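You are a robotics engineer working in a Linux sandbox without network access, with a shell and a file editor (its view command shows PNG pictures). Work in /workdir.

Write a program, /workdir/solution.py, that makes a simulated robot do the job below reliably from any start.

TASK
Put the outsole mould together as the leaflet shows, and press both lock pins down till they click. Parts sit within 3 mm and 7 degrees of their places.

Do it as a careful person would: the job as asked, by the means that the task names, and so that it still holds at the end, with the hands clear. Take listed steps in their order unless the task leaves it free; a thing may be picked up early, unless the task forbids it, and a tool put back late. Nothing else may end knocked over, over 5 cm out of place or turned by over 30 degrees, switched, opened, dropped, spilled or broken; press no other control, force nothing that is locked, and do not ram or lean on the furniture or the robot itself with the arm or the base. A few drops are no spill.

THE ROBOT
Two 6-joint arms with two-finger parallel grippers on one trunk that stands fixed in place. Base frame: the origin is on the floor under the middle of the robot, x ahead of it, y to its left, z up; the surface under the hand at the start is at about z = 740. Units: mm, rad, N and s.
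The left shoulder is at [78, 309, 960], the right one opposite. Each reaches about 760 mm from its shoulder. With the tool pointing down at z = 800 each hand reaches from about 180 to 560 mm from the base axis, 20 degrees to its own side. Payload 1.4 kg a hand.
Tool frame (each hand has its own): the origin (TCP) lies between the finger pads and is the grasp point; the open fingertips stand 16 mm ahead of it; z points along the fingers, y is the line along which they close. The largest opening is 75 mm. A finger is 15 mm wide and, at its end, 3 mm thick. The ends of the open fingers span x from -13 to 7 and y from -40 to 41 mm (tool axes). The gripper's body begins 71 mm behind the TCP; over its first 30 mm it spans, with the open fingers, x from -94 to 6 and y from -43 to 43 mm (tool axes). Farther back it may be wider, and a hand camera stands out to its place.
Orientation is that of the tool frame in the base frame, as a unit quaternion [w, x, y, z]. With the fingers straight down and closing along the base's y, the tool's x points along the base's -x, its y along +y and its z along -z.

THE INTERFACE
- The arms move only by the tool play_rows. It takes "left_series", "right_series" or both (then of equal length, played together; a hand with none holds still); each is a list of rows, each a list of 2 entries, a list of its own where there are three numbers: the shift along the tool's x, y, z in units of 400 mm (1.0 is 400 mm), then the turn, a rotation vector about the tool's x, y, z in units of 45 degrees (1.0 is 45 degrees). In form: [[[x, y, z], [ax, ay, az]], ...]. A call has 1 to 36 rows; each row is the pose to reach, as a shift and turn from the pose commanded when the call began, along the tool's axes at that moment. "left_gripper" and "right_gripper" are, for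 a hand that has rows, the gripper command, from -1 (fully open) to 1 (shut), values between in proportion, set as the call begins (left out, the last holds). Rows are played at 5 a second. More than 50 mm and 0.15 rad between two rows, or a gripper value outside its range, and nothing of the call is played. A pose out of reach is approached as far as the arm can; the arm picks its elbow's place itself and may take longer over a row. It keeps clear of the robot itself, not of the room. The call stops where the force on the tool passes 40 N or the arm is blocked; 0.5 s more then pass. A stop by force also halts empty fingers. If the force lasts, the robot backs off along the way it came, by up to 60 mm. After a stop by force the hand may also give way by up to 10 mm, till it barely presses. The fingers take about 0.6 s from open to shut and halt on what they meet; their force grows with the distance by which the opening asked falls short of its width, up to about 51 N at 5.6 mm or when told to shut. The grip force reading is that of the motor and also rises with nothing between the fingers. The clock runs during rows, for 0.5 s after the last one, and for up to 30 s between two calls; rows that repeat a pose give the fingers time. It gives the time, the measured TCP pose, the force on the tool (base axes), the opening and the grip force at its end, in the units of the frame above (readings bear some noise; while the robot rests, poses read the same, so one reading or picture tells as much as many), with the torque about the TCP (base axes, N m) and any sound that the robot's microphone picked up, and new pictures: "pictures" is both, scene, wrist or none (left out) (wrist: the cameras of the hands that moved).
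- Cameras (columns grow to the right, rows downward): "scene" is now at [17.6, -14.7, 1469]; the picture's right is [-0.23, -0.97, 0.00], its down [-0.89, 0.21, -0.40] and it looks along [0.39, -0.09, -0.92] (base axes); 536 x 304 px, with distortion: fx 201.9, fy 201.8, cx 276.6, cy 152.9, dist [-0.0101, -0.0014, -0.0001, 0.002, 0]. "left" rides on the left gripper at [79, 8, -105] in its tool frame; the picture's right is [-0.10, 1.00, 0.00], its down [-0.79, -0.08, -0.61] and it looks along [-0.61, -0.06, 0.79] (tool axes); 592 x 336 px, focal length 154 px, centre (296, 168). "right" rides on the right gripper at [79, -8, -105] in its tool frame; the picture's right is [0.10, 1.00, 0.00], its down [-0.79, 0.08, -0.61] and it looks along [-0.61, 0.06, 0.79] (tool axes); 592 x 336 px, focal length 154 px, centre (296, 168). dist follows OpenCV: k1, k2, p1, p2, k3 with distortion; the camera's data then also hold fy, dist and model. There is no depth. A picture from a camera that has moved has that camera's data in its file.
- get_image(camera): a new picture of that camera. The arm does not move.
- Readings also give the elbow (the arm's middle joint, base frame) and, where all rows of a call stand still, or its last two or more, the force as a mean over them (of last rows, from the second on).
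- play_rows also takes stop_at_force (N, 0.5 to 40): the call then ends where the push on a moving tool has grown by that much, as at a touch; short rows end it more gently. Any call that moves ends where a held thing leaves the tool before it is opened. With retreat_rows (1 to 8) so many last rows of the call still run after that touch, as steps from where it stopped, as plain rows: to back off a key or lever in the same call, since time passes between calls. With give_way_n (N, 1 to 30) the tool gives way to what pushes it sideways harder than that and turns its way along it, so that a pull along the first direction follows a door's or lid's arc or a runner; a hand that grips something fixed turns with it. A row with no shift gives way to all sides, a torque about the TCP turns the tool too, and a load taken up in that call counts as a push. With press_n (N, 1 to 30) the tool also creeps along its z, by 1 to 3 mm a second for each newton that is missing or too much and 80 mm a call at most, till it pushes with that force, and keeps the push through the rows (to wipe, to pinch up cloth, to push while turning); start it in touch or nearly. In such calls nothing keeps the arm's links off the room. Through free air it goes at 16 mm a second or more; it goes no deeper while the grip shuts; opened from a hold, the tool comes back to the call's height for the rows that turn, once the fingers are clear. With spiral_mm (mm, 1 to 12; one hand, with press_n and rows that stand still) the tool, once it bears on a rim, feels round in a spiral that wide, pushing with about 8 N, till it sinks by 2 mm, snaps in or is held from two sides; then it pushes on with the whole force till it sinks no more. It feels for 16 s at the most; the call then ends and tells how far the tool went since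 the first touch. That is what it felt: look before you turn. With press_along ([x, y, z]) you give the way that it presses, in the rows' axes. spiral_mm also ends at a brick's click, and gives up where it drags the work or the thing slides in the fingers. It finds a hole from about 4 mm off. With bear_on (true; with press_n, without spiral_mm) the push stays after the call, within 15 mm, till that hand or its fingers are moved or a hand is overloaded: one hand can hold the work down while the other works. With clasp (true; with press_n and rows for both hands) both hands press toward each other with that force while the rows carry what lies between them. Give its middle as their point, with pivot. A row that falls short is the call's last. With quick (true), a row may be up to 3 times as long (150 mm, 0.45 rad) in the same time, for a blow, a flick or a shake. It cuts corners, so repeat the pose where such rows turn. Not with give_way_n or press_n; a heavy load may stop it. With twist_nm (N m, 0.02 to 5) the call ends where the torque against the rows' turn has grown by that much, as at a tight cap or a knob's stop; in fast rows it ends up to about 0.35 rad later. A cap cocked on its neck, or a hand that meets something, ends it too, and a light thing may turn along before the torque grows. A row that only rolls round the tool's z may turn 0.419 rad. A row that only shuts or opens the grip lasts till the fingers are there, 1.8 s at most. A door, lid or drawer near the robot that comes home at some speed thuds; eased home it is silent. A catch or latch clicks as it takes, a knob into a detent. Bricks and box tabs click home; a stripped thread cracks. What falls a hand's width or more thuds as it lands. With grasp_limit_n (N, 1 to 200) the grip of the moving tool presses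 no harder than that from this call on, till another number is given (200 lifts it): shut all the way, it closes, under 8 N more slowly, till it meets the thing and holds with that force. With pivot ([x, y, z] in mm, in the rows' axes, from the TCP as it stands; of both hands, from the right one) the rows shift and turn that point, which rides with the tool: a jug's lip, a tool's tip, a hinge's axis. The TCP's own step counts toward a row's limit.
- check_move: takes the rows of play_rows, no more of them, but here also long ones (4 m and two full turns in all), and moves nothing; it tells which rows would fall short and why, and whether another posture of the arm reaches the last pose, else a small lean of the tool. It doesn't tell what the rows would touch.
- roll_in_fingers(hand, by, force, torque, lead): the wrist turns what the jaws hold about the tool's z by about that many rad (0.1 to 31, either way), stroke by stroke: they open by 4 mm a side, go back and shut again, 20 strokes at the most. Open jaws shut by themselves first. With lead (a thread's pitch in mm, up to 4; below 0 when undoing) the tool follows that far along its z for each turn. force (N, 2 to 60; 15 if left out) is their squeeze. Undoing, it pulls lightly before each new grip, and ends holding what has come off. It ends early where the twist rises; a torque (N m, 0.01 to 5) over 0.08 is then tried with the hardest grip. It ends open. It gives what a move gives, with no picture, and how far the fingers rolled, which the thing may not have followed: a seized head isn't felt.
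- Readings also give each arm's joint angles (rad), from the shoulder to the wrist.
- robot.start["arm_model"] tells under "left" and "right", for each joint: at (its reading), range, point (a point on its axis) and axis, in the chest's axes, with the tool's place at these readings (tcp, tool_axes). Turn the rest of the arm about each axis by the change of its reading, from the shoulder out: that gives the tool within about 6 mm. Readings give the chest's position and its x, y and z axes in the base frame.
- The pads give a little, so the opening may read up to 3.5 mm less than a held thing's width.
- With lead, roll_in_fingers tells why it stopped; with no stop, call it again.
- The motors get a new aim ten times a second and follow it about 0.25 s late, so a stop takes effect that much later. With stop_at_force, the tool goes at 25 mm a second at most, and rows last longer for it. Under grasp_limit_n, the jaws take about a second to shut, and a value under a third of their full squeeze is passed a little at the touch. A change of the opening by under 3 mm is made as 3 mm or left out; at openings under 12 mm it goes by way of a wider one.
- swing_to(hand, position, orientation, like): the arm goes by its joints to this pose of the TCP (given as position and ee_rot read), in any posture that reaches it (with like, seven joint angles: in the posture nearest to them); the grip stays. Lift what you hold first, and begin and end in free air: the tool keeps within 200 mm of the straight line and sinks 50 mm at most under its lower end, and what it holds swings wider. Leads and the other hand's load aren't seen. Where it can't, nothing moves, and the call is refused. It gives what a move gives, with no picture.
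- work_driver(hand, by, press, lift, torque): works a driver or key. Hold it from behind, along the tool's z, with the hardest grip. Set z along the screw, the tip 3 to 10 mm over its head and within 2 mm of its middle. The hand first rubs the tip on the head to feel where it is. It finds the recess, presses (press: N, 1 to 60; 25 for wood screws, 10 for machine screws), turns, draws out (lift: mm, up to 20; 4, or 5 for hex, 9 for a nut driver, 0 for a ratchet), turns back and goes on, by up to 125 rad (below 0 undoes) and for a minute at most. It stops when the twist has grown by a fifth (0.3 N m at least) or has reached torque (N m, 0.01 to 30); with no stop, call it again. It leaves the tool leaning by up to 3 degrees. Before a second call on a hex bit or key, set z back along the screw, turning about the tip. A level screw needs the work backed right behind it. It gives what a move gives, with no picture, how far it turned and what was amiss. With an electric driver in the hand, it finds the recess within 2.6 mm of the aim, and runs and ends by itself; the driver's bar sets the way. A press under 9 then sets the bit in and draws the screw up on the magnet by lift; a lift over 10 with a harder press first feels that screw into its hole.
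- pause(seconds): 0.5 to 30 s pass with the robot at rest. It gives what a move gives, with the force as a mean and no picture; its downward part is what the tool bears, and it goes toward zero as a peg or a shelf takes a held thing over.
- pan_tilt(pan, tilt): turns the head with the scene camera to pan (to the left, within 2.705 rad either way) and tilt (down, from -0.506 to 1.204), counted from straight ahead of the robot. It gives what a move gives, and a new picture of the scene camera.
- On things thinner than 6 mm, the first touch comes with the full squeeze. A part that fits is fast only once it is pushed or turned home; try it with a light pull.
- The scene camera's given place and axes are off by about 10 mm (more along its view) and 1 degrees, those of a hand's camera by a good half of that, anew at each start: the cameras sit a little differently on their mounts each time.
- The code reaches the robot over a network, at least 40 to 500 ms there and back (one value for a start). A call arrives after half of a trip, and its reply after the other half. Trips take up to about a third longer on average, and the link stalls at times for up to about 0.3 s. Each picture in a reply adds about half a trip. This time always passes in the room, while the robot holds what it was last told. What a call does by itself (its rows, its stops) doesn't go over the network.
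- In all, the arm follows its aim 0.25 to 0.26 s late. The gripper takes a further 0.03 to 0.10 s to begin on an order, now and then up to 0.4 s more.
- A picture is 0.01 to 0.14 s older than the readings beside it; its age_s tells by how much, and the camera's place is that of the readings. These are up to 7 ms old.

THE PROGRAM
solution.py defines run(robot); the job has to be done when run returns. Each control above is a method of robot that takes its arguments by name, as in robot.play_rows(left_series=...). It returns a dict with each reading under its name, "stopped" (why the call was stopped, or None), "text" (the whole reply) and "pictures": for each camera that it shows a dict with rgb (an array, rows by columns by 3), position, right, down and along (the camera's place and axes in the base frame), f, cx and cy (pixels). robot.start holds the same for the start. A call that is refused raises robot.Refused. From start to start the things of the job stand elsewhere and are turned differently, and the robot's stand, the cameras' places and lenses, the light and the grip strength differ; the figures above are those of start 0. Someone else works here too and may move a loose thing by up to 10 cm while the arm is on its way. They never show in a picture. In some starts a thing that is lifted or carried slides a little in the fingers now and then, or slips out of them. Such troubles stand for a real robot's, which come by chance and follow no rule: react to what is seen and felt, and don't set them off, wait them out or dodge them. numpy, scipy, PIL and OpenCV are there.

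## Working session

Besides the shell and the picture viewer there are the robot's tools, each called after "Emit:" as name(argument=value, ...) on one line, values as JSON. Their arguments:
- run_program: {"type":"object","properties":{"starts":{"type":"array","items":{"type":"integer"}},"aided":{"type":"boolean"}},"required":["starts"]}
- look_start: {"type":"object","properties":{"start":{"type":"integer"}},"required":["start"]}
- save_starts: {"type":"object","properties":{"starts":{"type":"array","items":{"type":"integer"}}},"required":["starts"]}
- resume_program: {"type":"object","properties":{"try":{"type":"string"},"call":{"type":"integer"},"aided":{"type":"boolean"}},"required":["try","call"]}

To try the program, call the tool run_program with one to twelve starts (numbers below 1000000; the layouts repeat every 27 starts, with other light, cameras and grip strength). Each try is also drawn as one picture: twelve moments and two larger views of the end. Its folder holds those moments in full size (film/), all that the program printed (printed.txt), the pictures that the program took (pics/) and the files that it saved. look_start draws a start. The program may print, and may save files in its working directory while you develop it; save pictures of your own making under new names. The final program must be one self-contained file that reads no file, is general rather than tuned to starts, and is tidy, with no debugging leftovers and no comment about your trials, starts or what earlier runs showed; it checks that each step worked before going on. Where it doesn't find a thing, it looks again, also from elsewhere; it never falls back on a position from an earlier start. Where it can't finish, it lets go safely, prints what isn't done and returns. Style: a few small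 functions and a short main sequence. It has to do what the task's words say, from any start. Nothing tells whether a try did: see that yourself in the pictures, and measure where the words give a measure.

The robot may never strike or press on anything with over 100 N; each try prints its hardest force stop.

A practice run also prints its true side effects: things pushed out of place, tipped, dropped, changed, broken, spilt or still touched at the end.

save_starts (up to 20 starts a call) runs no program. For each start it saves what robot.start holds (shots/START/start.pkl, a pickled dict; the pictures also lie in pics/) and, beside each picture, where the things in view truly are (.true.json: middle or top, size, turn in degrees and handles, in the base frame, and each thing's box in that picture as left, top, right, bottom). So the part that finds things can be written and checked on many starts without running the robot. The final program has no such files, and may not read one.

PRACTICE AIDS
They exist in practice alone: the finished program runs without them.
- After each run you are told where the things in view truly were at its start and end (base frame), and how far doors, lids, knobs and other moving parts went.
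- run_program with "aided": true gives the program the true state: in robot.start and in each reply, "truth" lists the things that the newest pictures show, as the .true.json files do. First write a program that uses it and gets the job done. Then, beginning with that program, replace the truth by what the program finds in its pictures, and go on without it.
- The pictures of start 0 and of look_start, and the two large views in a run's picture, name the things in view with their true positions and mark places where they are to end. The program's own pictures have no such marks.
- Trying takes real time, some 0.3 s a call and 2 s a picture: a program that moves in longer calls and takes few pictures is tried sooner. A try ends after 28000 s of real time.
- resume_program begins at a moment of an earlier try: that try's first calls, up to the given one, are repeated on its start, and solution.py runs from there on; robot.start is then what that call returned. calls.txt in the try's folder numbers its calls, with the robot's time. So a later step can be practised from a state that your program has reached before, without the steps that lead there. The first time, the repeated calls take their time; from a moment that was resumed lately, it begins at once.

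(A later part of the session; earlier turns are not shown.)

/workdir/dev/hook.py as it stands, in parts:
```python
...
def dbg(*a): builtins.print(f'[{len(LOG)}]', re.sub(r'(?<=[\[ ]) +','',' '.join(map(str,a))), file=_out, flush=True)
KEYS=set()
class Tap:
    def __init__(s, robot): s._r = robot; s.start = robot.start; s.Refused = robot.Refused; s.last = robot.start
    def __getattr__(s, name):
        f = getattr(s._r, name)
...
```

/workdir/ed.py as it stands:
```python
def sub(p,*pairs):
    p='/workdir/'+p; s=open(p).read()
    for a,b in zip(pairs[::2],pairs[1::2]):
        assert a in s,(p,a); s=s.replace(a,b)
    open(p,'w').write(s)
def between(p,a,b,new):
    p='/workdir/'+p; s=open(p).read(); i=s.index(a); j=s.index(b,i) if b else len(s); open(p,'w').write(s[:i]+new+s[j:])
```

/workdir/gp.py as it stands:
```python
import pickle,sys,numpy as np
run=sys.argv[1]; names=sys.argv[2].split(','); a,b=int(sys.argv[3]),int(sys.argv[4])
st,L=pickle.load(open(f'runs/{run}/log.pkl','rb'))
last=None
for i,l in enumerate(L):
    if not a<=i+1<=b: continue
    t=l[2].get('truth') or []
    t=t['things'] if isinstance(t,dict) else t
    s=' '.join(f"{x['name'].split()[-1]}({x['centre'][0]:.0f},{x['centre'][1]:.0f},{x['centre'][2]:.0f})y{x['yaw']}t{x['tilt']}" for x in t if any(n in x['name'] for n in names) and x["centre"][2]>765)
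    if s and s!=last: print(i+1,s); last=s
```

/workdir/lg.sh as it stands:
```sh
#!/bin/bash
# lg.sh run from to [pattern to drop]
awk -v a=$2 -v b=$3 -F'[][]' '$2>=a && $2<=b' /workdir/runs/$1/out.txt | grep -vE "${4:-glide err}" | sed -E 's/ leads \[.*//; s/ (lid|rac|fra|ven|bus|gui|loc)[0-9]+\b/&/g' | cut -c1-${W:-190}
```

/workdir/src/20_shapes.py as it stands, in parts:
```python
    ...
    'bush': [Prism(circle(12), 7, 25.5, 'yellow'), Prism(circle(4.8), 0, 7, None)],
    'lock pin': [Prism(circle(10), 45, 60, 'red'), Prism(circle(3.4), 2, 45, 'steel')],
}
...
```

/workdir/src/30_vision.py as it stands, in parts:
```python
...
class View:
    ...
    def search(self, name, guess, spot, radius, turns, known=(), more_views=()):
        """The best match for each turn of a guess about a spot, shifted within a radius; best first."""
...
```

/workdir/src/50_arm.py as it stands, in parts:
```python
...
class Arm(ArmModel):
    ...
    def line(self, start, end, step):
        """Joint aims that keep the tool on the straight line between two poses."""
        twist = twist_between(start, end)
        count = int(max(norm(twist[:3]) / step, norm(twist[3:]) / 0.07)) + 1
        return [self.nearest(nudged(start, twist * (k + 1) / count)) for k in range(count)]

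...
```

```bash
cd /workdir && grep -vE "KEYS|glide|look|grip|recognise" runs/041_start2/out.txt | sed -E 's/lock pin/lp/g; s/ yaw [-0-9.]+//; s/ \[[^]]*\] F/ F/' | cut -c1-200 | head -120
```

```text
[1] SOUND left joints allow a turn about the tool's z of: [1.92, -2.269]
[2] SOUND left joints allow a turn about the tool's z of: [1.92, -2.269]
[2] == plan lp [-186. 26. 10.1] up [28.6 49.6] true err [-0.8 -0.2 0. ] yaw 148 tilt 90 | l c14.6 w7 p10/10 y60/90 o19 tilt-0.00 -> None [-210. -218. 10.] 4.0s
[3] SOUND left joints allow a turn about the tool's z of: [1.396, -2.618]
[4] SOUND left joints allow a turn about the tool's z of: [1.396, -2.618]
[5] SOUND left joints allow a turn about the tool's z of: [1.396, -2.618]
[6] SOUND left joints allow a turn about the tool's z of: [1.396, -2.618]
[7] SOUND left joints allow a turn about the tool's z of: [1.396, -2.618]
[8] SOUND left joints allow a turn about the tool's z of: [1.396, -2.618]
[9] SOUND left joints allow a turn about the tool's z of: [1.396, -2.618]
[10] SOUND left joints allow a turn about the tool's z of: [1.396, -2.618]
[11] SOUND left joints allow a turn about the tool's z of: [1.396, -2.618]
[12] SOUND left joints allow a turn about the tool's z of: [1.396, -2.618]
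[13] SOUND left joints allow a turn about the tool's z of: [1.396, -2.618]
[14] SOUND left joints allow a turn about the tool's z of: [1.396, -2.618]
[15] SOUND left joints allow a turn about the tool's z of: [1.92, -2.269]
[17] SOUND left joints allow a turn about the tool's z of: [1.92, -2.269]
[18] SOUND left joints allow a turn about the tool's z of: [1.92, -2.269]
[18]  urge lag [-0.3 -1.5 0.9] F [-1.2 -3.6 6.7] lp [-210.2 -219. 9.6] up [-0.3 57.3] err [-0.7 -1. -0.6] 
[20] SOUND left joints allow a turn about the tool's z of: [1.92, -2.269]
[21] SOUND left joints allow a turn about the tool's z of: [1.92, -2.269]
[23] SOUND left joints allow a turn about the tool's z of: [1.92, -2.269]
[24] SOUND left joints allow a turn about the tool's z of: [1.92, -2.269]
[25] SOUND left joints allow a turn about the tool's z of: [1.92, -2.269]
[25] == plan lp [-113.7 -247.9 10.1] up [-40.3 40.7] true err [0.2 -2.8 0. ] yaw 226 tilt 90 | l c10.8 w20 p-35/55 y135/44 o32 tilt-0.00 -> lp [119. -1. 34.] 0.3s
[26] SOUND left joints allow a turn about the tool's z of: [2.618, -1.571]
[27] SOUND left joints allow a turn about the tool's z of: [2.618, -1.571]
[28] SOUND left joints allow a turn about the tool's z of: [2.618, -1.571]
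[29] SOUND left joints allow a turn about the tool's z of: [2.618, -1.571]
[30] SOUND left joints allow a turn about the tool's z of: [2.618, -1.571]
[31] SOUND left joints allow a turn about the tool's z of: [2.618, -1.571]
[32] SOUND left joints allow a turn about the tool's z of: [2.618, -1.571]
[33] SOUND left joints allow a turn about the tool's z of: [2.618, -1.571]
[34] SOUND left joints allow a turn about the tool's z of: [2.618, -1.571]
[35] SOUND left joints allow a turn about the tool's z of: [2.618, -1.571]
[36] SOUND left joints allow a turn about the tool's z of: [2.618, -1.571]
[36] == feel lp [0.7 0.7] 4 0 goal [118.8 -1. 33.8]
[37] SOUND left joints allow a turn about the tool's z of: [1.745, -2.269]
[38] SOUND left joints allow a turn about the tool's z of: [1.745, -2.269]
[39] SOUND left joints allow a turn about the tool's z of: [1.745, -2.269]
[41] SOUND left joints allow a turn about the tool's z of: [1.745, -2.269]
[42] SOUND left joints allow a turn about the tool's z of: [1.745, -2.269]
[43] SOUND left joints allow a turn about the tool's z of: [1.745, -2.269]
[44] SOUND left joints allow a turn about the tool's z of: [1.745, -2.269]
[45] SOUND left joints allow a turn about the tool's z of: [1.745, -2.269]
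[46] SOUND left joints allow a turn about the tool's z of: [1.745, -2.269]
[47] SOUND left joints allow a turn about the tool's z of: [1.745, -2.269]
[48] SOUND left joints allow a turn about the tool's z of: [1.745, -2.269]
[49] SOUND left joints allow a turn about the tool's z of: [1.745, -2.269]
[49]  urge lag [-2.4 -2. -8.6] F [-3.1 -2.3 0.6] lp [116.5 -3.4 47.3] up [3.3 3.1] err [-0. -0.8 0.2] 
[50] SOUND left joints allow a turn about the tool's z of: [1.745, -2.269]
[50]  urge lag [-1.1 -2. -8.3] F [-0.2 0.8 3.8] lp [117. -3.8 44.3] up [1. 0.2] err [0.2 -1.7 -2.7] 
[52] SOUND left joints allow a turn about the tool's z of: [1.745, -2.269]
[52] == sunk True [-2.3 -1.6 11.2] true err [-0.1 -0.4 -1.9] tilt 1
[52] == catch
[53] SOUND left joints allow a turn about the tool's z of: [1.745, -2.269]
[53]  urge lag [0.2 1.6 3.1] F [-2.1 -0.1 2.2] lp [121. -0.7 46. ] up [-0.2 -0.8] err [0.6 -0.1 -1. ] vent[496 52 800]t0 pin[497 16 780]t1 pin[496 -10 818]t2
[54] SOUND left joints allow a turn about the tool's z of: [1.745, -2.269]
[54]  urge lag [2.5 0.8 1.7] F [4.5 2.5 -1.5] lp [115.2 -1.3 44.7] up [-0. -1.1] err [-2.1 0.2 -1.3] vent[496 54 800]t0 pin[496 17 780]t2 pin[495 -7 817]t3
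[55] SOUND left joints allow a turn about the tool's z of: [1.745, -2.269]
[55]  urge lag [-1.8 2.2 4.2] F [-3.5 -6.6 1.8] lp [116.3 4.3 47.1] up [0.2 -1.2] err [-1.9 1.6 -0.9] vent[498 53 800]t0 pin[498 16 780]t3 pin[499 -8 819]t2
[56] SOUND left joints allow a turn about the tool's z of: [1.745, -2.269]
[56]  urge lag [0.1 2.1 3.4] F [1.2 4.8 -0.8] lp [118.9 -4.2 46.4] up [-0.6 -0.8] err [1.3 -0.6 -1.6] vent[495 53 800]t0 pin[496 16 780]t3 pin[493 -7 819]t3
[57] SOUND left joints allow a turn about the tool's z of: [1.745, -2.269]
[58] SOUND left joints allow a turn about the tool's z of: [1.745, -2.269]
[59] SOUND left joints allow a turn about the tool's z of: [1.745, -2.269]
[60] SOUND left joints allow a turn about the tool's z of: [1.745, -2.269]
[61] SOUND left joints allow a turn about the tool's z of: [1.745, -2.269]
[62] SOUND left joints allow a turn about the tool's z of: [1.745, -2.269]
[63] SOUND left joints allow a turn about the tool's z of: [1.745, -2.269]
[64] SOUND left joints allow a turn about the tool's z of: [1.745, -2.269]
[65] SOUND left joints allow a turn about the tool's z of: [1.745, -2.269]
[66] SOUND left joints allow a turn about the tool's z of: [1.745, -2.269]
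[66]  creep 10 [-0.4 -0.2 -0.5] [-0.9 -3.2 3.4] vent[496 53 800]t0 pin[496 16 780]t2 pin[496 -8 812]t3
[67] SOUND left joints allow a turn about the tool's z of: [1.745, -2.269]
[68] SOUND left joints allow a turn about the tool's z of: [1.745, -2.269]
[68]  urge lag [-0.1 -1.1 1. ] F [-1. -1.4 6. ] lp [118.2 -1.4 32.8] up [-0. -0.4] err [-0.1 -0.6 -2.2] vent[496 53 800]t0 pin[496 16 780]t2 pin[496 -8 806]t3
[69] == caught lp [118.5 -0.6 34.4] up [-0. -0.6] err [0.2 0.1 -0.6] vent[496 53 800]t0 pin[496 16 780]t2 pin[496 -8 806]t3
[70] SOUND left joints allow a turn about the tool's z of: [1.745, -2.269]
[70]  urge lag [23.3 33.5 80.9] F [-0.2 -1.7 -0.6] lp [149.6 44.8 130.7] up [-8.3 -13.3] err [1.8 0.6 -0.5] 
[72] SOUND left joints allow a turn about the tool's z of: [1.745, -2.269]
[72] == out lp [120.6 0.6 81.2] up [-0.6 -0.9] err [1. 1.1 -0.8]
[72] == feel lp [0.7 0.7] 4 0 goal [118.9 -0.9 33.8]
[73] SOUND left joints allow a turn about the tool's z of: [1.745, -2.269]
[75] SOUND left joints allow a turn about the tool's z of: [1.745, -2.269]
[76] SOUND left joints allow a turn about the tool's z of: [1.745, -2.269]
[77] SOUND left joints allow a turn about the tool's z of: [1.745, -2.269]
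[78] SOUND left joints allow a turn about the tool's z of: [1.745, -2.269]
[79] SOUND left joints allow a turn about the tool's z of: [1.745, -2.269]
[80] SOUND left joints allow a turn about the tool's z of: [1.745, -2.269]
[81] SOUND left joints allow a turn about the tool's z of: [1.745, -2.269]
[81]  urge lag [-1.3 -3.4 -3.6] F [-3.8 -3.7 3.7] lp [117.8 -4.9 52.2] up [3.2 3.1] err [0.2 -0.2 -4.9] 
[82] SOUND left joints allow a turn about the tool's z of: [1.745, -2.269]
[82]  urge lag [1.2 -3.1 -1.4] F [-2.1 -2.9 5.4] lp [120.1 -4.5 51.4] up [0.1 -0.1] err [0.9 -0.6 -5.6] 
[83] SOUND left joints allow a turn about the tool's z of: [1.745, -2.269]
[83]  urge lag [1.1 -0.7 4.9] F [-1.9 -4.2 7.8] lp [120.7 -1.5 50.9] up [-0.6 -0.7] err [-0.9 0.1 -6.1] 
[84] SOUND left joints allow a turn about the tool's z of: [1.745, -2.269]
[84]  urge lag [-0.2 -1.6 -6.7] F [-1.2 -1.7 3.2] lp [118.7 -3.1 41.1] up [0.2 0. ] err [0.5 -1.1 -4.9] 
[86] SOUND left joints allow a turn about the tool's z of: [1.745, -2.269]
[86] == sunk True [0.8 0.4 10.9] true err [1.6 1. -1.3] tilt 1
[86] == catch
[87] SOUND left joints allow a turn about the tool's z of: [1.745, -2.269]
[87]  urge lag [-1.5 2.8 1.4] F [-3.8 -2.8 1.5] lp [122.1 2.6 44.2] up [0.2 -0.9] err [0.9 2.2 -0.8] vent[496 51 800]t0 pin[497 15 780]t1 pin[497 -11 816]t1
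[88] SOUND left joints allow a turn about the tool's z of: [1.745, -2.269]
[88]  urge lag [1.8 1.2 0.4] F [2.8 1.3 -2.9] lp [117.4 1.3 43.3] up [0.1 -1.2] err [-1.8 2.7 -1.7] vent[496 52 800]t0 pin[496 16 780]t2 pin[495 -9 816]t1
[89] SOUND left joints allow a turn about the tool's z of: [1.745, -2.269]
[89]  urge lag [-0.8 2.2 2.4] F [-1.8 -5.8 1.1] lp [118.9 6.3 45.3] up [0.3 -1.2] err [-1.3 2.7 -1.7] vent[498 52 800]t0 pin[498 16 780]t2 pin[500 -10 818]t1
[90] SOUND left joints allow a turn about the tool's z of: [1.745, -2.269]
[90]  urge lag [0.4 3.8 1.1] F [2.1 6. -3.1] lp [120.7 -0.2 44.1] up [-0.4 -1. ] err [2.2 1.2 -0.9] vent[496 52 800]t0 pin[496 16 780]t1 pin[495 -8 816]t1
[91] SOUND left joints allow a turn about the tool's z of: [1.745, -2.269]
[92] SOUND left joints allow a turn about the tool's z of: [1.745, -2.269]
[93] SOUND left joints allow a turn about the tool's z of: [1.745, -2.269]
[94] SOUND left joints allow a turn about the tool's z of: [1.745, -2.269]
[95] SOUND left joints allow a turn about the tool's z of: [1.745, -2.269]
[96] SOUND left joints allow a turn about the tool's z of: [1.745, -2.269]
[97] SOUND left joints allow a turn about the tool's z of: [1.745, -2.269]
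[98] SOUND left joints allow a turn about the tool's z of: [1.745, -2.269]
[99] SOUND left joints allow a turn about the tool's z of: [1.745, -2.269]
[100] SOUND left joints allow a turn about the tool's z of: [1.745, -2.269]
[100]  creep 10 [-0.1 -0.2 -0.8] [-1.1 -0.6 0.9] vent[496 52 800]t0 pin[497 16 780]t0 pin[497 -9 812]t1
```

```bash
cd /workdir && python3 - <<'E'
from ed import *
between('dev/hook.py',"                if name!='check_move'","            if set(o)-KEYS","                if name!='check_move' and re.search('heard|reach',line): dbg('SOUND',line[:150])\n")
between('dev/hook.py',"            if set(o)-KEYS","            return o\n","")
E
sed -i '/joints allow/d' runs/041_start2/out.txt; grep -E "creep|caught|TROUBLE|sunk|seated|plan" runs/041_start2/out.txt | sed -E 's/lock pin/lp/g; s/ yaw [-0-9.]+//; s/ \[[^]]*\] F/ F/' | cut -c1-170 | tail -32
```

```text
[2] == plan lp [-186. 26. 10.1] up [28.6 49.6] true err [-0.8 -0.2 0. ] yaw 148 tilt 90 | l c14.6 w7 p10/10 y60/90 o19 tilt-0.00 -> None [-210. -218. 10.] 4.0s
[25] == plan lp [-113.7 -247.9 10.1] up [-40.3 40.7] true err [0.2 -2.8 0. ] yaw 226 tilt 90 | l c10.8 w20 p-35/55 y135/44 o32 tilt-0.00 -> lp [119. -1. 34.] 0.3s
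[52] == sunk True [-2.3 -1.6 11.2] true err [-0.1 -0.4 -1.9] tilt 1
[66]  creep 10 [-0.4 -0.2 -0.5] [-0.9 -3.2 3.4] vent[496 53 800]t0 pin[496 16 780]t2 pin[496 -8 812]t3
[69] == caught lp [118.5 -0.6 34.4] up [-0. -0.6] err [0.2 0.1 -0.6] vent[496 53 800]t0 pin[496 16 780]t2 pin[496 -8 806]t3
[86] == sunk True [0.8 0.4 10.9] true err [1.6 1. -1.3] tilt 1
[100]  creep 10 [-0.1 -0.2 -0.8] [-1.1 -0.6 0.9] vent[496 52 800]t0 pin[497 16 780]t0 pin[497 -9 812]t1
[103] == caught lp [120.2 2.3 34.5] up [-0.1 -0.6] err [0.9 2. -1.5] vent[496 52 800]t0 pin[497 16 780]t0 pin[497 -9 807]t1
[121] == sunk False [-8.6 3.1 21.9] true err [-0.6 -0.1 -1.3] tilt 4
[137] == sunk True [1.7 1.2 6.8] true err [1.5 1.2 -1.4] tilt 3
[148]  creep 7 [0.3 0.2 0.4] [-0.5 -1.6 2.7] vent[509 62 805]t90 pin[497 16 780]t0 pin[498 -9 812]t1
[151] == caught lp [120.6 1.7 33.3] up [0.1 -0.5] err [1.4 1.5 -0.7] vent[509 62 805]t90 pin[497 16 780]t0 pin[497 -9 805]t1
[167] == sunk True [0.7 -0.1 15.2] true err [0.3 0.8 -0.9] tilt 4
[182]  creep 11 [0.5 0.1 0.1] [1.5 1.4 1. ] vent[508 62 805]t90 pin[497 16 780]t1 pin[499 -11 813]t4
[185] == caught lp [121.1 2.5 32.8] up [-0. -0.8] err [-0.2 1. -1.2] vent[508 62 805]t90 pin[497 16 780]t0 pin[498 -11 805]t4
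[191] == seated False lp [121.5 1.9 35.2] up [-1. -0.3] true err [1.6 1.8 1.2] yaw 214 tilt 0
[198] == plan lp [-211.9 -217.5 10.1] up [0.9 57.3] true err [-1.7 -1.5 0. ] yaw 181 tilt 90 | l c7.7 w20 p-35/56 y89/75 o32 tilt0.00 -> lp [-121. -0. 34.] 0.1s
[223] == sunk False [-3.8 4.8 22.1] true err [-0.7 3. -0.6] tilt 12
[235] == sunk False [0.4 2.4 20.9] true err [-0.4 5.7 -0.8] tilt 18
[250] == sunk False [-3.1 -24.9 -4.8] true err [-0.7 5.4 -0.6] tilt 23
[268] == sunk False [-7.2 -29.7 -8.2] true err [0.4 5.2 -0.1] tilt 24
[283] == sunk False [-1.7 -26. -4. ] true err [-0.4 5.2 0.2] tilt 23
[297] == sunk False [-6.2 -24.1 -7.9] true err [0.5 8.1 -0.7] tilt 29
[298] TROUBLE the lp does not go in
```

```bash
cd /workdir && W=210 ./lg.sh 041_start2 104 137 | sed -E 's/lock pin/lp/g; s/ yaw [-0-9.]+//; s/(bas|rac|bus|gui|fra|lid)[0-9]+ //g'; echo; W=210 ./lg.sh 041_start2 198 250 | sed -E 's/lock pin/lp/g; s/ yaw [-0-9.]+//; s/(bas|rac|bus|gui|fra|lid)[0-9]+ //g'
```

```text
[104]  urge lag [22.4 32.3 76.2] [12.1 -7.6 -0.5] F [1.2 1.9 -0.2] lp [149.8 45.8 125.6] up [-7.7 -12.6] err [2.4 2. -0.4] 
[106] == out lp [122.6 3.3 81.7] up [-0.6 -0.9] err [2. 2.8 -0.3]
[106] == feel lp [0.7 0.7] 4 0 goal [118.9 -0.9 33.8]
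[109] look l [109. -11. 122.] inn [-0.6 0.2 -1.4] ven28 sta22 toe62 loc90 q3 0.4 | lp [115.5 -4.7 66.6] up [2.7 2.6] err [0.7 1.7 -2.5]
[112] look l [111. -8. 117.] inn [-0.2 0.1 -0.9] ven26 sta0 toe39 arc80 loc80 q3 0.4 | lp [118.2 -0.7 61. ] up [2.9 1.4] err [1.5 1.1 -3.1]
[115] look l [111. -9. 117.] inn [0.5 0.2 0.8] ven36 sta0 toe47 arc80 loc79 q3 0.4 | lp [118.2 -2.4 61.1] up [2.5 1.5] err [1.3 1.5 -3. ]
[116]  urge lag [-1.2 -3.4 -2.3] [-1.2 0.2 0.1] F [-2.4 -4.3 4.5] lp [118.1 -4.8 53.6] up [3. 3.1] err [2.4 0.9 -3.5] 
[117]  urge lag [1.6 -3.5 -0.4] [-0.4 -0. -0.4] F [-1.2 -1.9 6.9] lp [120.5 -4.9 52.3] up [0.1 -0.2] err [2.3 -0.9 -4.7] 
[118]  urge lag [2.3 0.7 6.6] [0.4 -0.8 -0.3] F [-2.5 -2.5 8.5] lp [122. 0.1 52.7] up [-0.6 -1. ] err [1.4 0.6 -4.3] 
[119]  urge lag [-2.6 1.3 2.7] [0.1 -0.2 0.1] F [-2.1 -0.8 7.6] lp [116.5 0.6 52.4] up [-0.1 -0.7] err [5.2 -1.8 -4.6] 
[121] look l [101. -7. 111.] inn [-4.2 -0.1 1.4] ven37 toe52 arc74 loc71 q3 0.4 | lp [110.3 2.2 55.7] up [0.7 -0.7] err [-0.6 -0.1 -1.3]
[121] == sunk False [-8.6 3.1 21.9] true err [-0.6 -0.1 -1.3] tilt 4
[122] == feel lp [-0.7 -0.7] 4 0 goal [118.9 -0.8 33.8]
[125] look l [109. -8. 125.] inn [1.5 -0.5 -1.1] ven21 toe53 arc77 loc83 q3 0.5 | lp [121.4 3.4 71.3] up [-2.4 -3.1] err [0.9 0.8 -1.8]
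[129] look l [110. -11. 114.] inn [1.3 -0.5 -0.7] ven27 toe53 arc80 loc73 q3 0.5 | lp [122.6 0.2 60.7] up [-2.5 -3.2] err [0.9 1.5 -1.4]
[132] look l [109. -11. 116.] inn [0. 0.9 1.2] ven32 toe56 arc76 loc84 q3 0.5 | lp [120.9 0.7 62.6] up [-2.5 -3.2] err [1.3 1. -1.5]
[133]  urge lag [0.3 -1.3 -1.1] [-0.4 -0.2 -0.2] F [3.1 2.5 1.9] lp [118.8 -3.2 54.9] up [-2.6 -2.7] err [2.1 0.4 -2.1] 
[134]  urge lag [0.2 -0. 1. ] [-0.5 -0.6 -0.2] F [-2. -1.9 6.6] lp [119.8 -1.3 53.9] up [-0.5 -0.1] err [2.2 0.6 -3.1] 
[135]  urge lag [2. 0.1 -7.4] [-0.5 -0.2 -0.5] F [2.2 3.1 1.9] lp [121.2 -1.3 38.4] up [-0.1 -0.1] err [1.9 -0.3 -3.6] 
[137] look l [111. -9. 95.] inn [-0.1 0.7 1.3] ven47 toe68 arc78 loc61 q3 0.4 | lp [120.6 0.4 40.6] up [0.3 -0.5] err [1.5 1.2 -1.4]
[137] == sunk True [1.7 1.2 6.8] true err [1.5 1.2 -1.4] tilt 3
[137] == catch

[198] look l [-212. -144. 51.] inn [-0.3 1.5 -0.5] q3 0.3 | 
[198]  recognise [-210. -164. 0.] lp@178:0.59 lp@180:0.40 lp@101:0.31 -> lp [-210.3 -217.1 10.1] up [0. 57.3] true err [-0.6 -1.1 0. ] yaw 181 tilt 90
[198] == plan lp [-211.9 -217.5 10.1] up [0.9 57.3] true err [-1.7 -1.5 0. ] yaw 181 tilt 90 | l c7.7 w20 p-35/56 y89/75 o32 tilt0.00 -> lp [-121. -0. 34.] 0.1s
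[200] look l [-211. -153. 52.] inn [-0.8 0.6 -0.3] loc68 q3 -0.1 | 
[202] look l [-211. -152. 36.] inn [0.1 0.1 0. ] loc58 q3 -0.1 | 
[205] look l [-211. -152. 19.] inn [0.1 0.2 0.1] loc59 q3 -0.1 | 
[206]  grip 0 moved [0. -1.2 -0. ] w 18.4 T [-211. -153. 19.3]
[207] look l [-211. -152. 19.] inn [0.1 0.4 -0.1] loc47 q3 -0.1 | lp [-211.9 -217.3 10.3] up [0.2 57.3] err [-2.1 -0.3 0.8]
[209] look l [-211. -153. 46.] inn [0.3 0.4 -1.1] loc67 q3 -0.1 | lp [-211.2 -218.2 37.4] up [-0.1 57.3] err [-1.5 -0.2 1. ]
[209] == feel lp [0.3 1. ] 4 0 goal [-120.8 -0.3 34.3]
[211] look l [-128. -9. 152.] inn [-1. 0.3 -0.5] ven66 ven0 loc73 q3 0.7 | lp [-127.4 -4.4 86.9] up [0.8 2.2] err [-2.2 -1.2 -0.1]
[214] look l [-122. -8. 133.] inn [-0.9 -0.1 -0.1] ven53 ven0 loc79 q3 0.7 | lp [-121.6 -4.7 68.1] up [1.3 2.2] err [-2.2 -1.4 0.1]
[217] look l [-121. -5. 126.] inn [0.5 -0.3 -0.5] ven55 ven0 loc83 q3 0.7 | lp [-120.3 -1.8 60.2] up [0.7 2.6] err [-2.2 -1.4 0.2]
[218]  urge lag [1. -4.1 -1.5] [-1.2 -0.4 -0.1] F [-0.9 -3.3 4.7] lp [-119.1 -4.8 55. ] up [0.6 4. ] err [-1.1 -0.7 -2.1] 
[219]  urge lag [1.7 -2.1 0.9] [-0.2 -0.3 -0.1] F [-0.1 -2.3 8.1] lp [-118.8 -2.6 54.3] up [-0.2 -0.5] err [-1.2 0.2 -2.7] 
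[220]  urge lag [3. 2.9 7. ] [1.1 -0.6 -0.3] F [-0.9 -3.6 7.5] lp [-117.1 3.8 53.5] up [-0.5 -1.7] err [-0.7 1.9 -2.5] 
[221]  urge lag [0.4 2.1 3.1] [0.5 -0.4 0.1] F [-2. -1.9 7.7] lp [-120.1 2.5 53.6] up [-0.3 -1.2] err [3.5 0.9 -3.4] 
[223] look l [-126. -3. 122.] inn [-2.5 0.6 0.6] ven69 ven0 loc63 q3 0.8 | lp [-124.6 4.6 56.4] up [0.3 -1.2] err [-0.7 3. -0.6]
[223] == sunk False [-3.8 4.8 22.1] true err [-0.7 3. -0.6] tilt 12
[224] == feel lp [-0.3 -1. ] 4 0 goal [-120.8 -0.3 34.3]
[227] look l [-123. -9. 136.] inn [0.5 0.2 0.5] ven59 ven0 loc68 q3 0.8 | lp [-121. 1.3 71.9] up [-0.7 -3.2] err [-1.6 2.6 -0.2]
[229] look l [-123. -10. 125.] inn [-0.1 -0.2 -0.4] ven61 ven0 loc72 q3 0.9 | lp [-120.7 1. 60.2] up [-0.6 -3.7] err [-1.3 3. 0.2]
[230]  urge lag [1.7 -0.7 -0.1] [-0. -0.3 -0.3] F [0.4 2.3 1.3] lp [-118.9 -1.8 56.5] up [-1.2 -4.1] err [-1.9 2. -0.6] 
[231]  urge lag [1.4 -0.8 2.2] [-0. -0.7 -0.2] F [-0.2 -1.5 9.2] lp [-118.5 -1.1 55.5] up [-0.6 -0.7] err [-1.2 2.6 -1.5] 
[232]  urge lag [3.3 3.3 7.1] [1.2 -0.8 -0.3] F [-0.4 -1. 8.1] lp [-116.5 4.4 53.6] up [-0.7 -1.9] err [-0.2 4.4 -2.4] 
[233]  urge lag [1.8 0.5 1.5] [0.1 -0.3 -0.3] F [-1. -0.4 7.4] lp [-118.6 0.3 52.2] up [-0.2 -0.8] err [1. 3.9 -3.8] 
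[235] look l [-122. -6. 120.] inn [-0.5 0.1 0.4] ven65 ven0 loc44 loc53 q3 0.8 | lp [-120.4 2.2 55.2] up [0.5 -1. ] err [-0.4 5.7 -0.8]
[235] == sunk False [0.4 2.4 20.9] true err [-0.4 5.7 -0.8] tilt 18
[236] == feel lp [0.3 1. ] 4 1.5 goal [-120.8 -0.3 34.3]
[239] look l [-121. -7. 135.] inn [-0.6 0.3 -0.2] ven75 ven0 loc55 q3 0.7 | lp [-120.4 -3.3 70.2] up [1. 3.2] err [-0.1 5.5 -0.9]
[244] look l [-123. -7. 123.] inn [0.6 -0.5 -0.6] ven72 ven0 loc60 q3 0.7 | lp [-122.3 -4.1 59.4] up [1.2 3.8] err [0. 5. -0.7]
[246] look l [-124. -5. 125.] inn [0.4 0. -0.5] ven78 ven0 loc57 q3 0.7 | lp [-122.8 -1.5 61.5] up [1. 2.9] err [-0.6 5.1 -0.5]
[247]  urge lag [-2.2 -14.3 -17.1] [-4.1 0.5 -0.1] F [-0.9 -2.7 0.2] lp [-124.7 -17.9 39.3] up [1.6 6.8] err [-0.1 4.8 -1. ] 
[248]  urge lag [-1.3 -19.5 -24.5] [-5.7 0.5 0. ] F [-0.8 0. 1.8] lp [-124.1 -25.7 28.4] up [0.6 5. ] err [-1.1 5. -1.7] 
[250] look l [-125. -27. 93.] inn [0.6 -0.1 0.7] ven46 ven0 loc59 q3 0.9 | lp [-123.8 -25.2 29.6] up [0.8 4.8] err [-0.7 5.4 -0.6]
[250] == sunk False [-3.1 -24.9 -4.8] true err [-0.7 5.4 -0.6] tilt 23
```

```bash
cd /workdir && W=230 ./lg.sh 041_start2 138 148 | sed -E 's/lock pin/lp/g; s/ yaw [-0-9.]+//; s/ \[[^]]*\] F/ F/'; python3 gp.py 041_start2 lock,vent,guide,lid 136 150 | cut -c1-200
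```

```text
[138]  urge lag [-0.6 1.2 0.4] F [-3.2 -0.4 -0.9] lp [123.9 1.6 43.2] up [0.2 -0.6] err [2.7 2.3 0.2] vent[496 52 800]t0 pin[496 16 780]t1 pin[496 -11 814]t3
[139]  urge lag [0.2 0.2 -0.5] F [4.4 2.9 -2.3] lp [116.8 1. 42.5] up [0.1 -1. ] err [-1.4 1.5 -0.5] vent[508 63 805]t90 pin[497 16 780]t1 pin[496 -8 814]t1
[140]  urge lag [-2. 0.5 -1.1] F [-3.8 -7.1 0.5] lp [118.1 5. 41.7] up [0.4 -0.7] err [-1. 2.7 -0.3] vent[509 63 805]t90 pin[498 16 780]t1 pin[499 -9 813]t1
[141]  urge lag [-0.2 2.8 1.4] F [3. 6.1 -2.9] lp [120.8 -0.2 44.4] up [-0.4 -1.1] err [2.3 1.2 0.4] vent[509 62 805]t90 pin[496 16 780]t1 pin[495 -8 815]t0
[148]  creep 7 [0.3 0.2 0.4] [-0.5 -1.6 2.7] vent[509 62 805]t90 pin[497 16 780]t0 pin[498 -9 812]t1
136 lid(496,110,805)y-90.0t0 vent(496,53,800)y-150.0t0 pin(496,16,780)y-124.0t1 pin(496,-9,813)y123.0t3
138 lid(496,110,805)y-90.0t0 vent(496,52,800)y-150.0t0 pin(496,16,780)y-124.0t1 pin(496,-11,814)y124.0t3
139 lid(496,110,805)y-90.0t0 vent(508,63,805)y-26.0t90 pin(497,16,780)y-124.0t1 pin(496,-8,814)y124.0t1
140 lid(497,110,805)y-89.0t0 vent(509,63,805)y-26.0t90 pin(498,16,780)y-123.0t1 pin(499,-9,813)y124.0t1
141 lid(496,110,805)y-90.0t0 vent(509,62,805)y-26.0t90 pin(496,16,780)y-123.0t1 pin(495,-8,815)y124.0t0
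142 lid(496,110,805)y-90.0t0 vent(509,62,805)y-26.0t90 pin(497,16,780)y-123.0t0 pin(497,-9,813)y124.0t1
145 lid(496,110,805)y-90.0t0 vent(509,62,805)y-26.0t90 pin(497,16,780)y-123.0t0 pin(498,-9,813)y124.0t1
147 lid(496,110,805)y-90.0t0 vent(509,62,805)y-26.0t90 pin(497,16,780)y-123.0t0 pin(498,-9,812)y124.0t1
149 lid(496,110,805)y-90.0t0 vent(509,62,805)y-26.0t90 pin(497,16,780)y-123.0t0 pin(497,-9,809)y124.0t1
150 lid(496,110,805)y-90.0t0 vent(509,62,805)y-26.0t90 pin(497,16,780)y-123.0t0 pin(497,-9,805)y124.0t1
```

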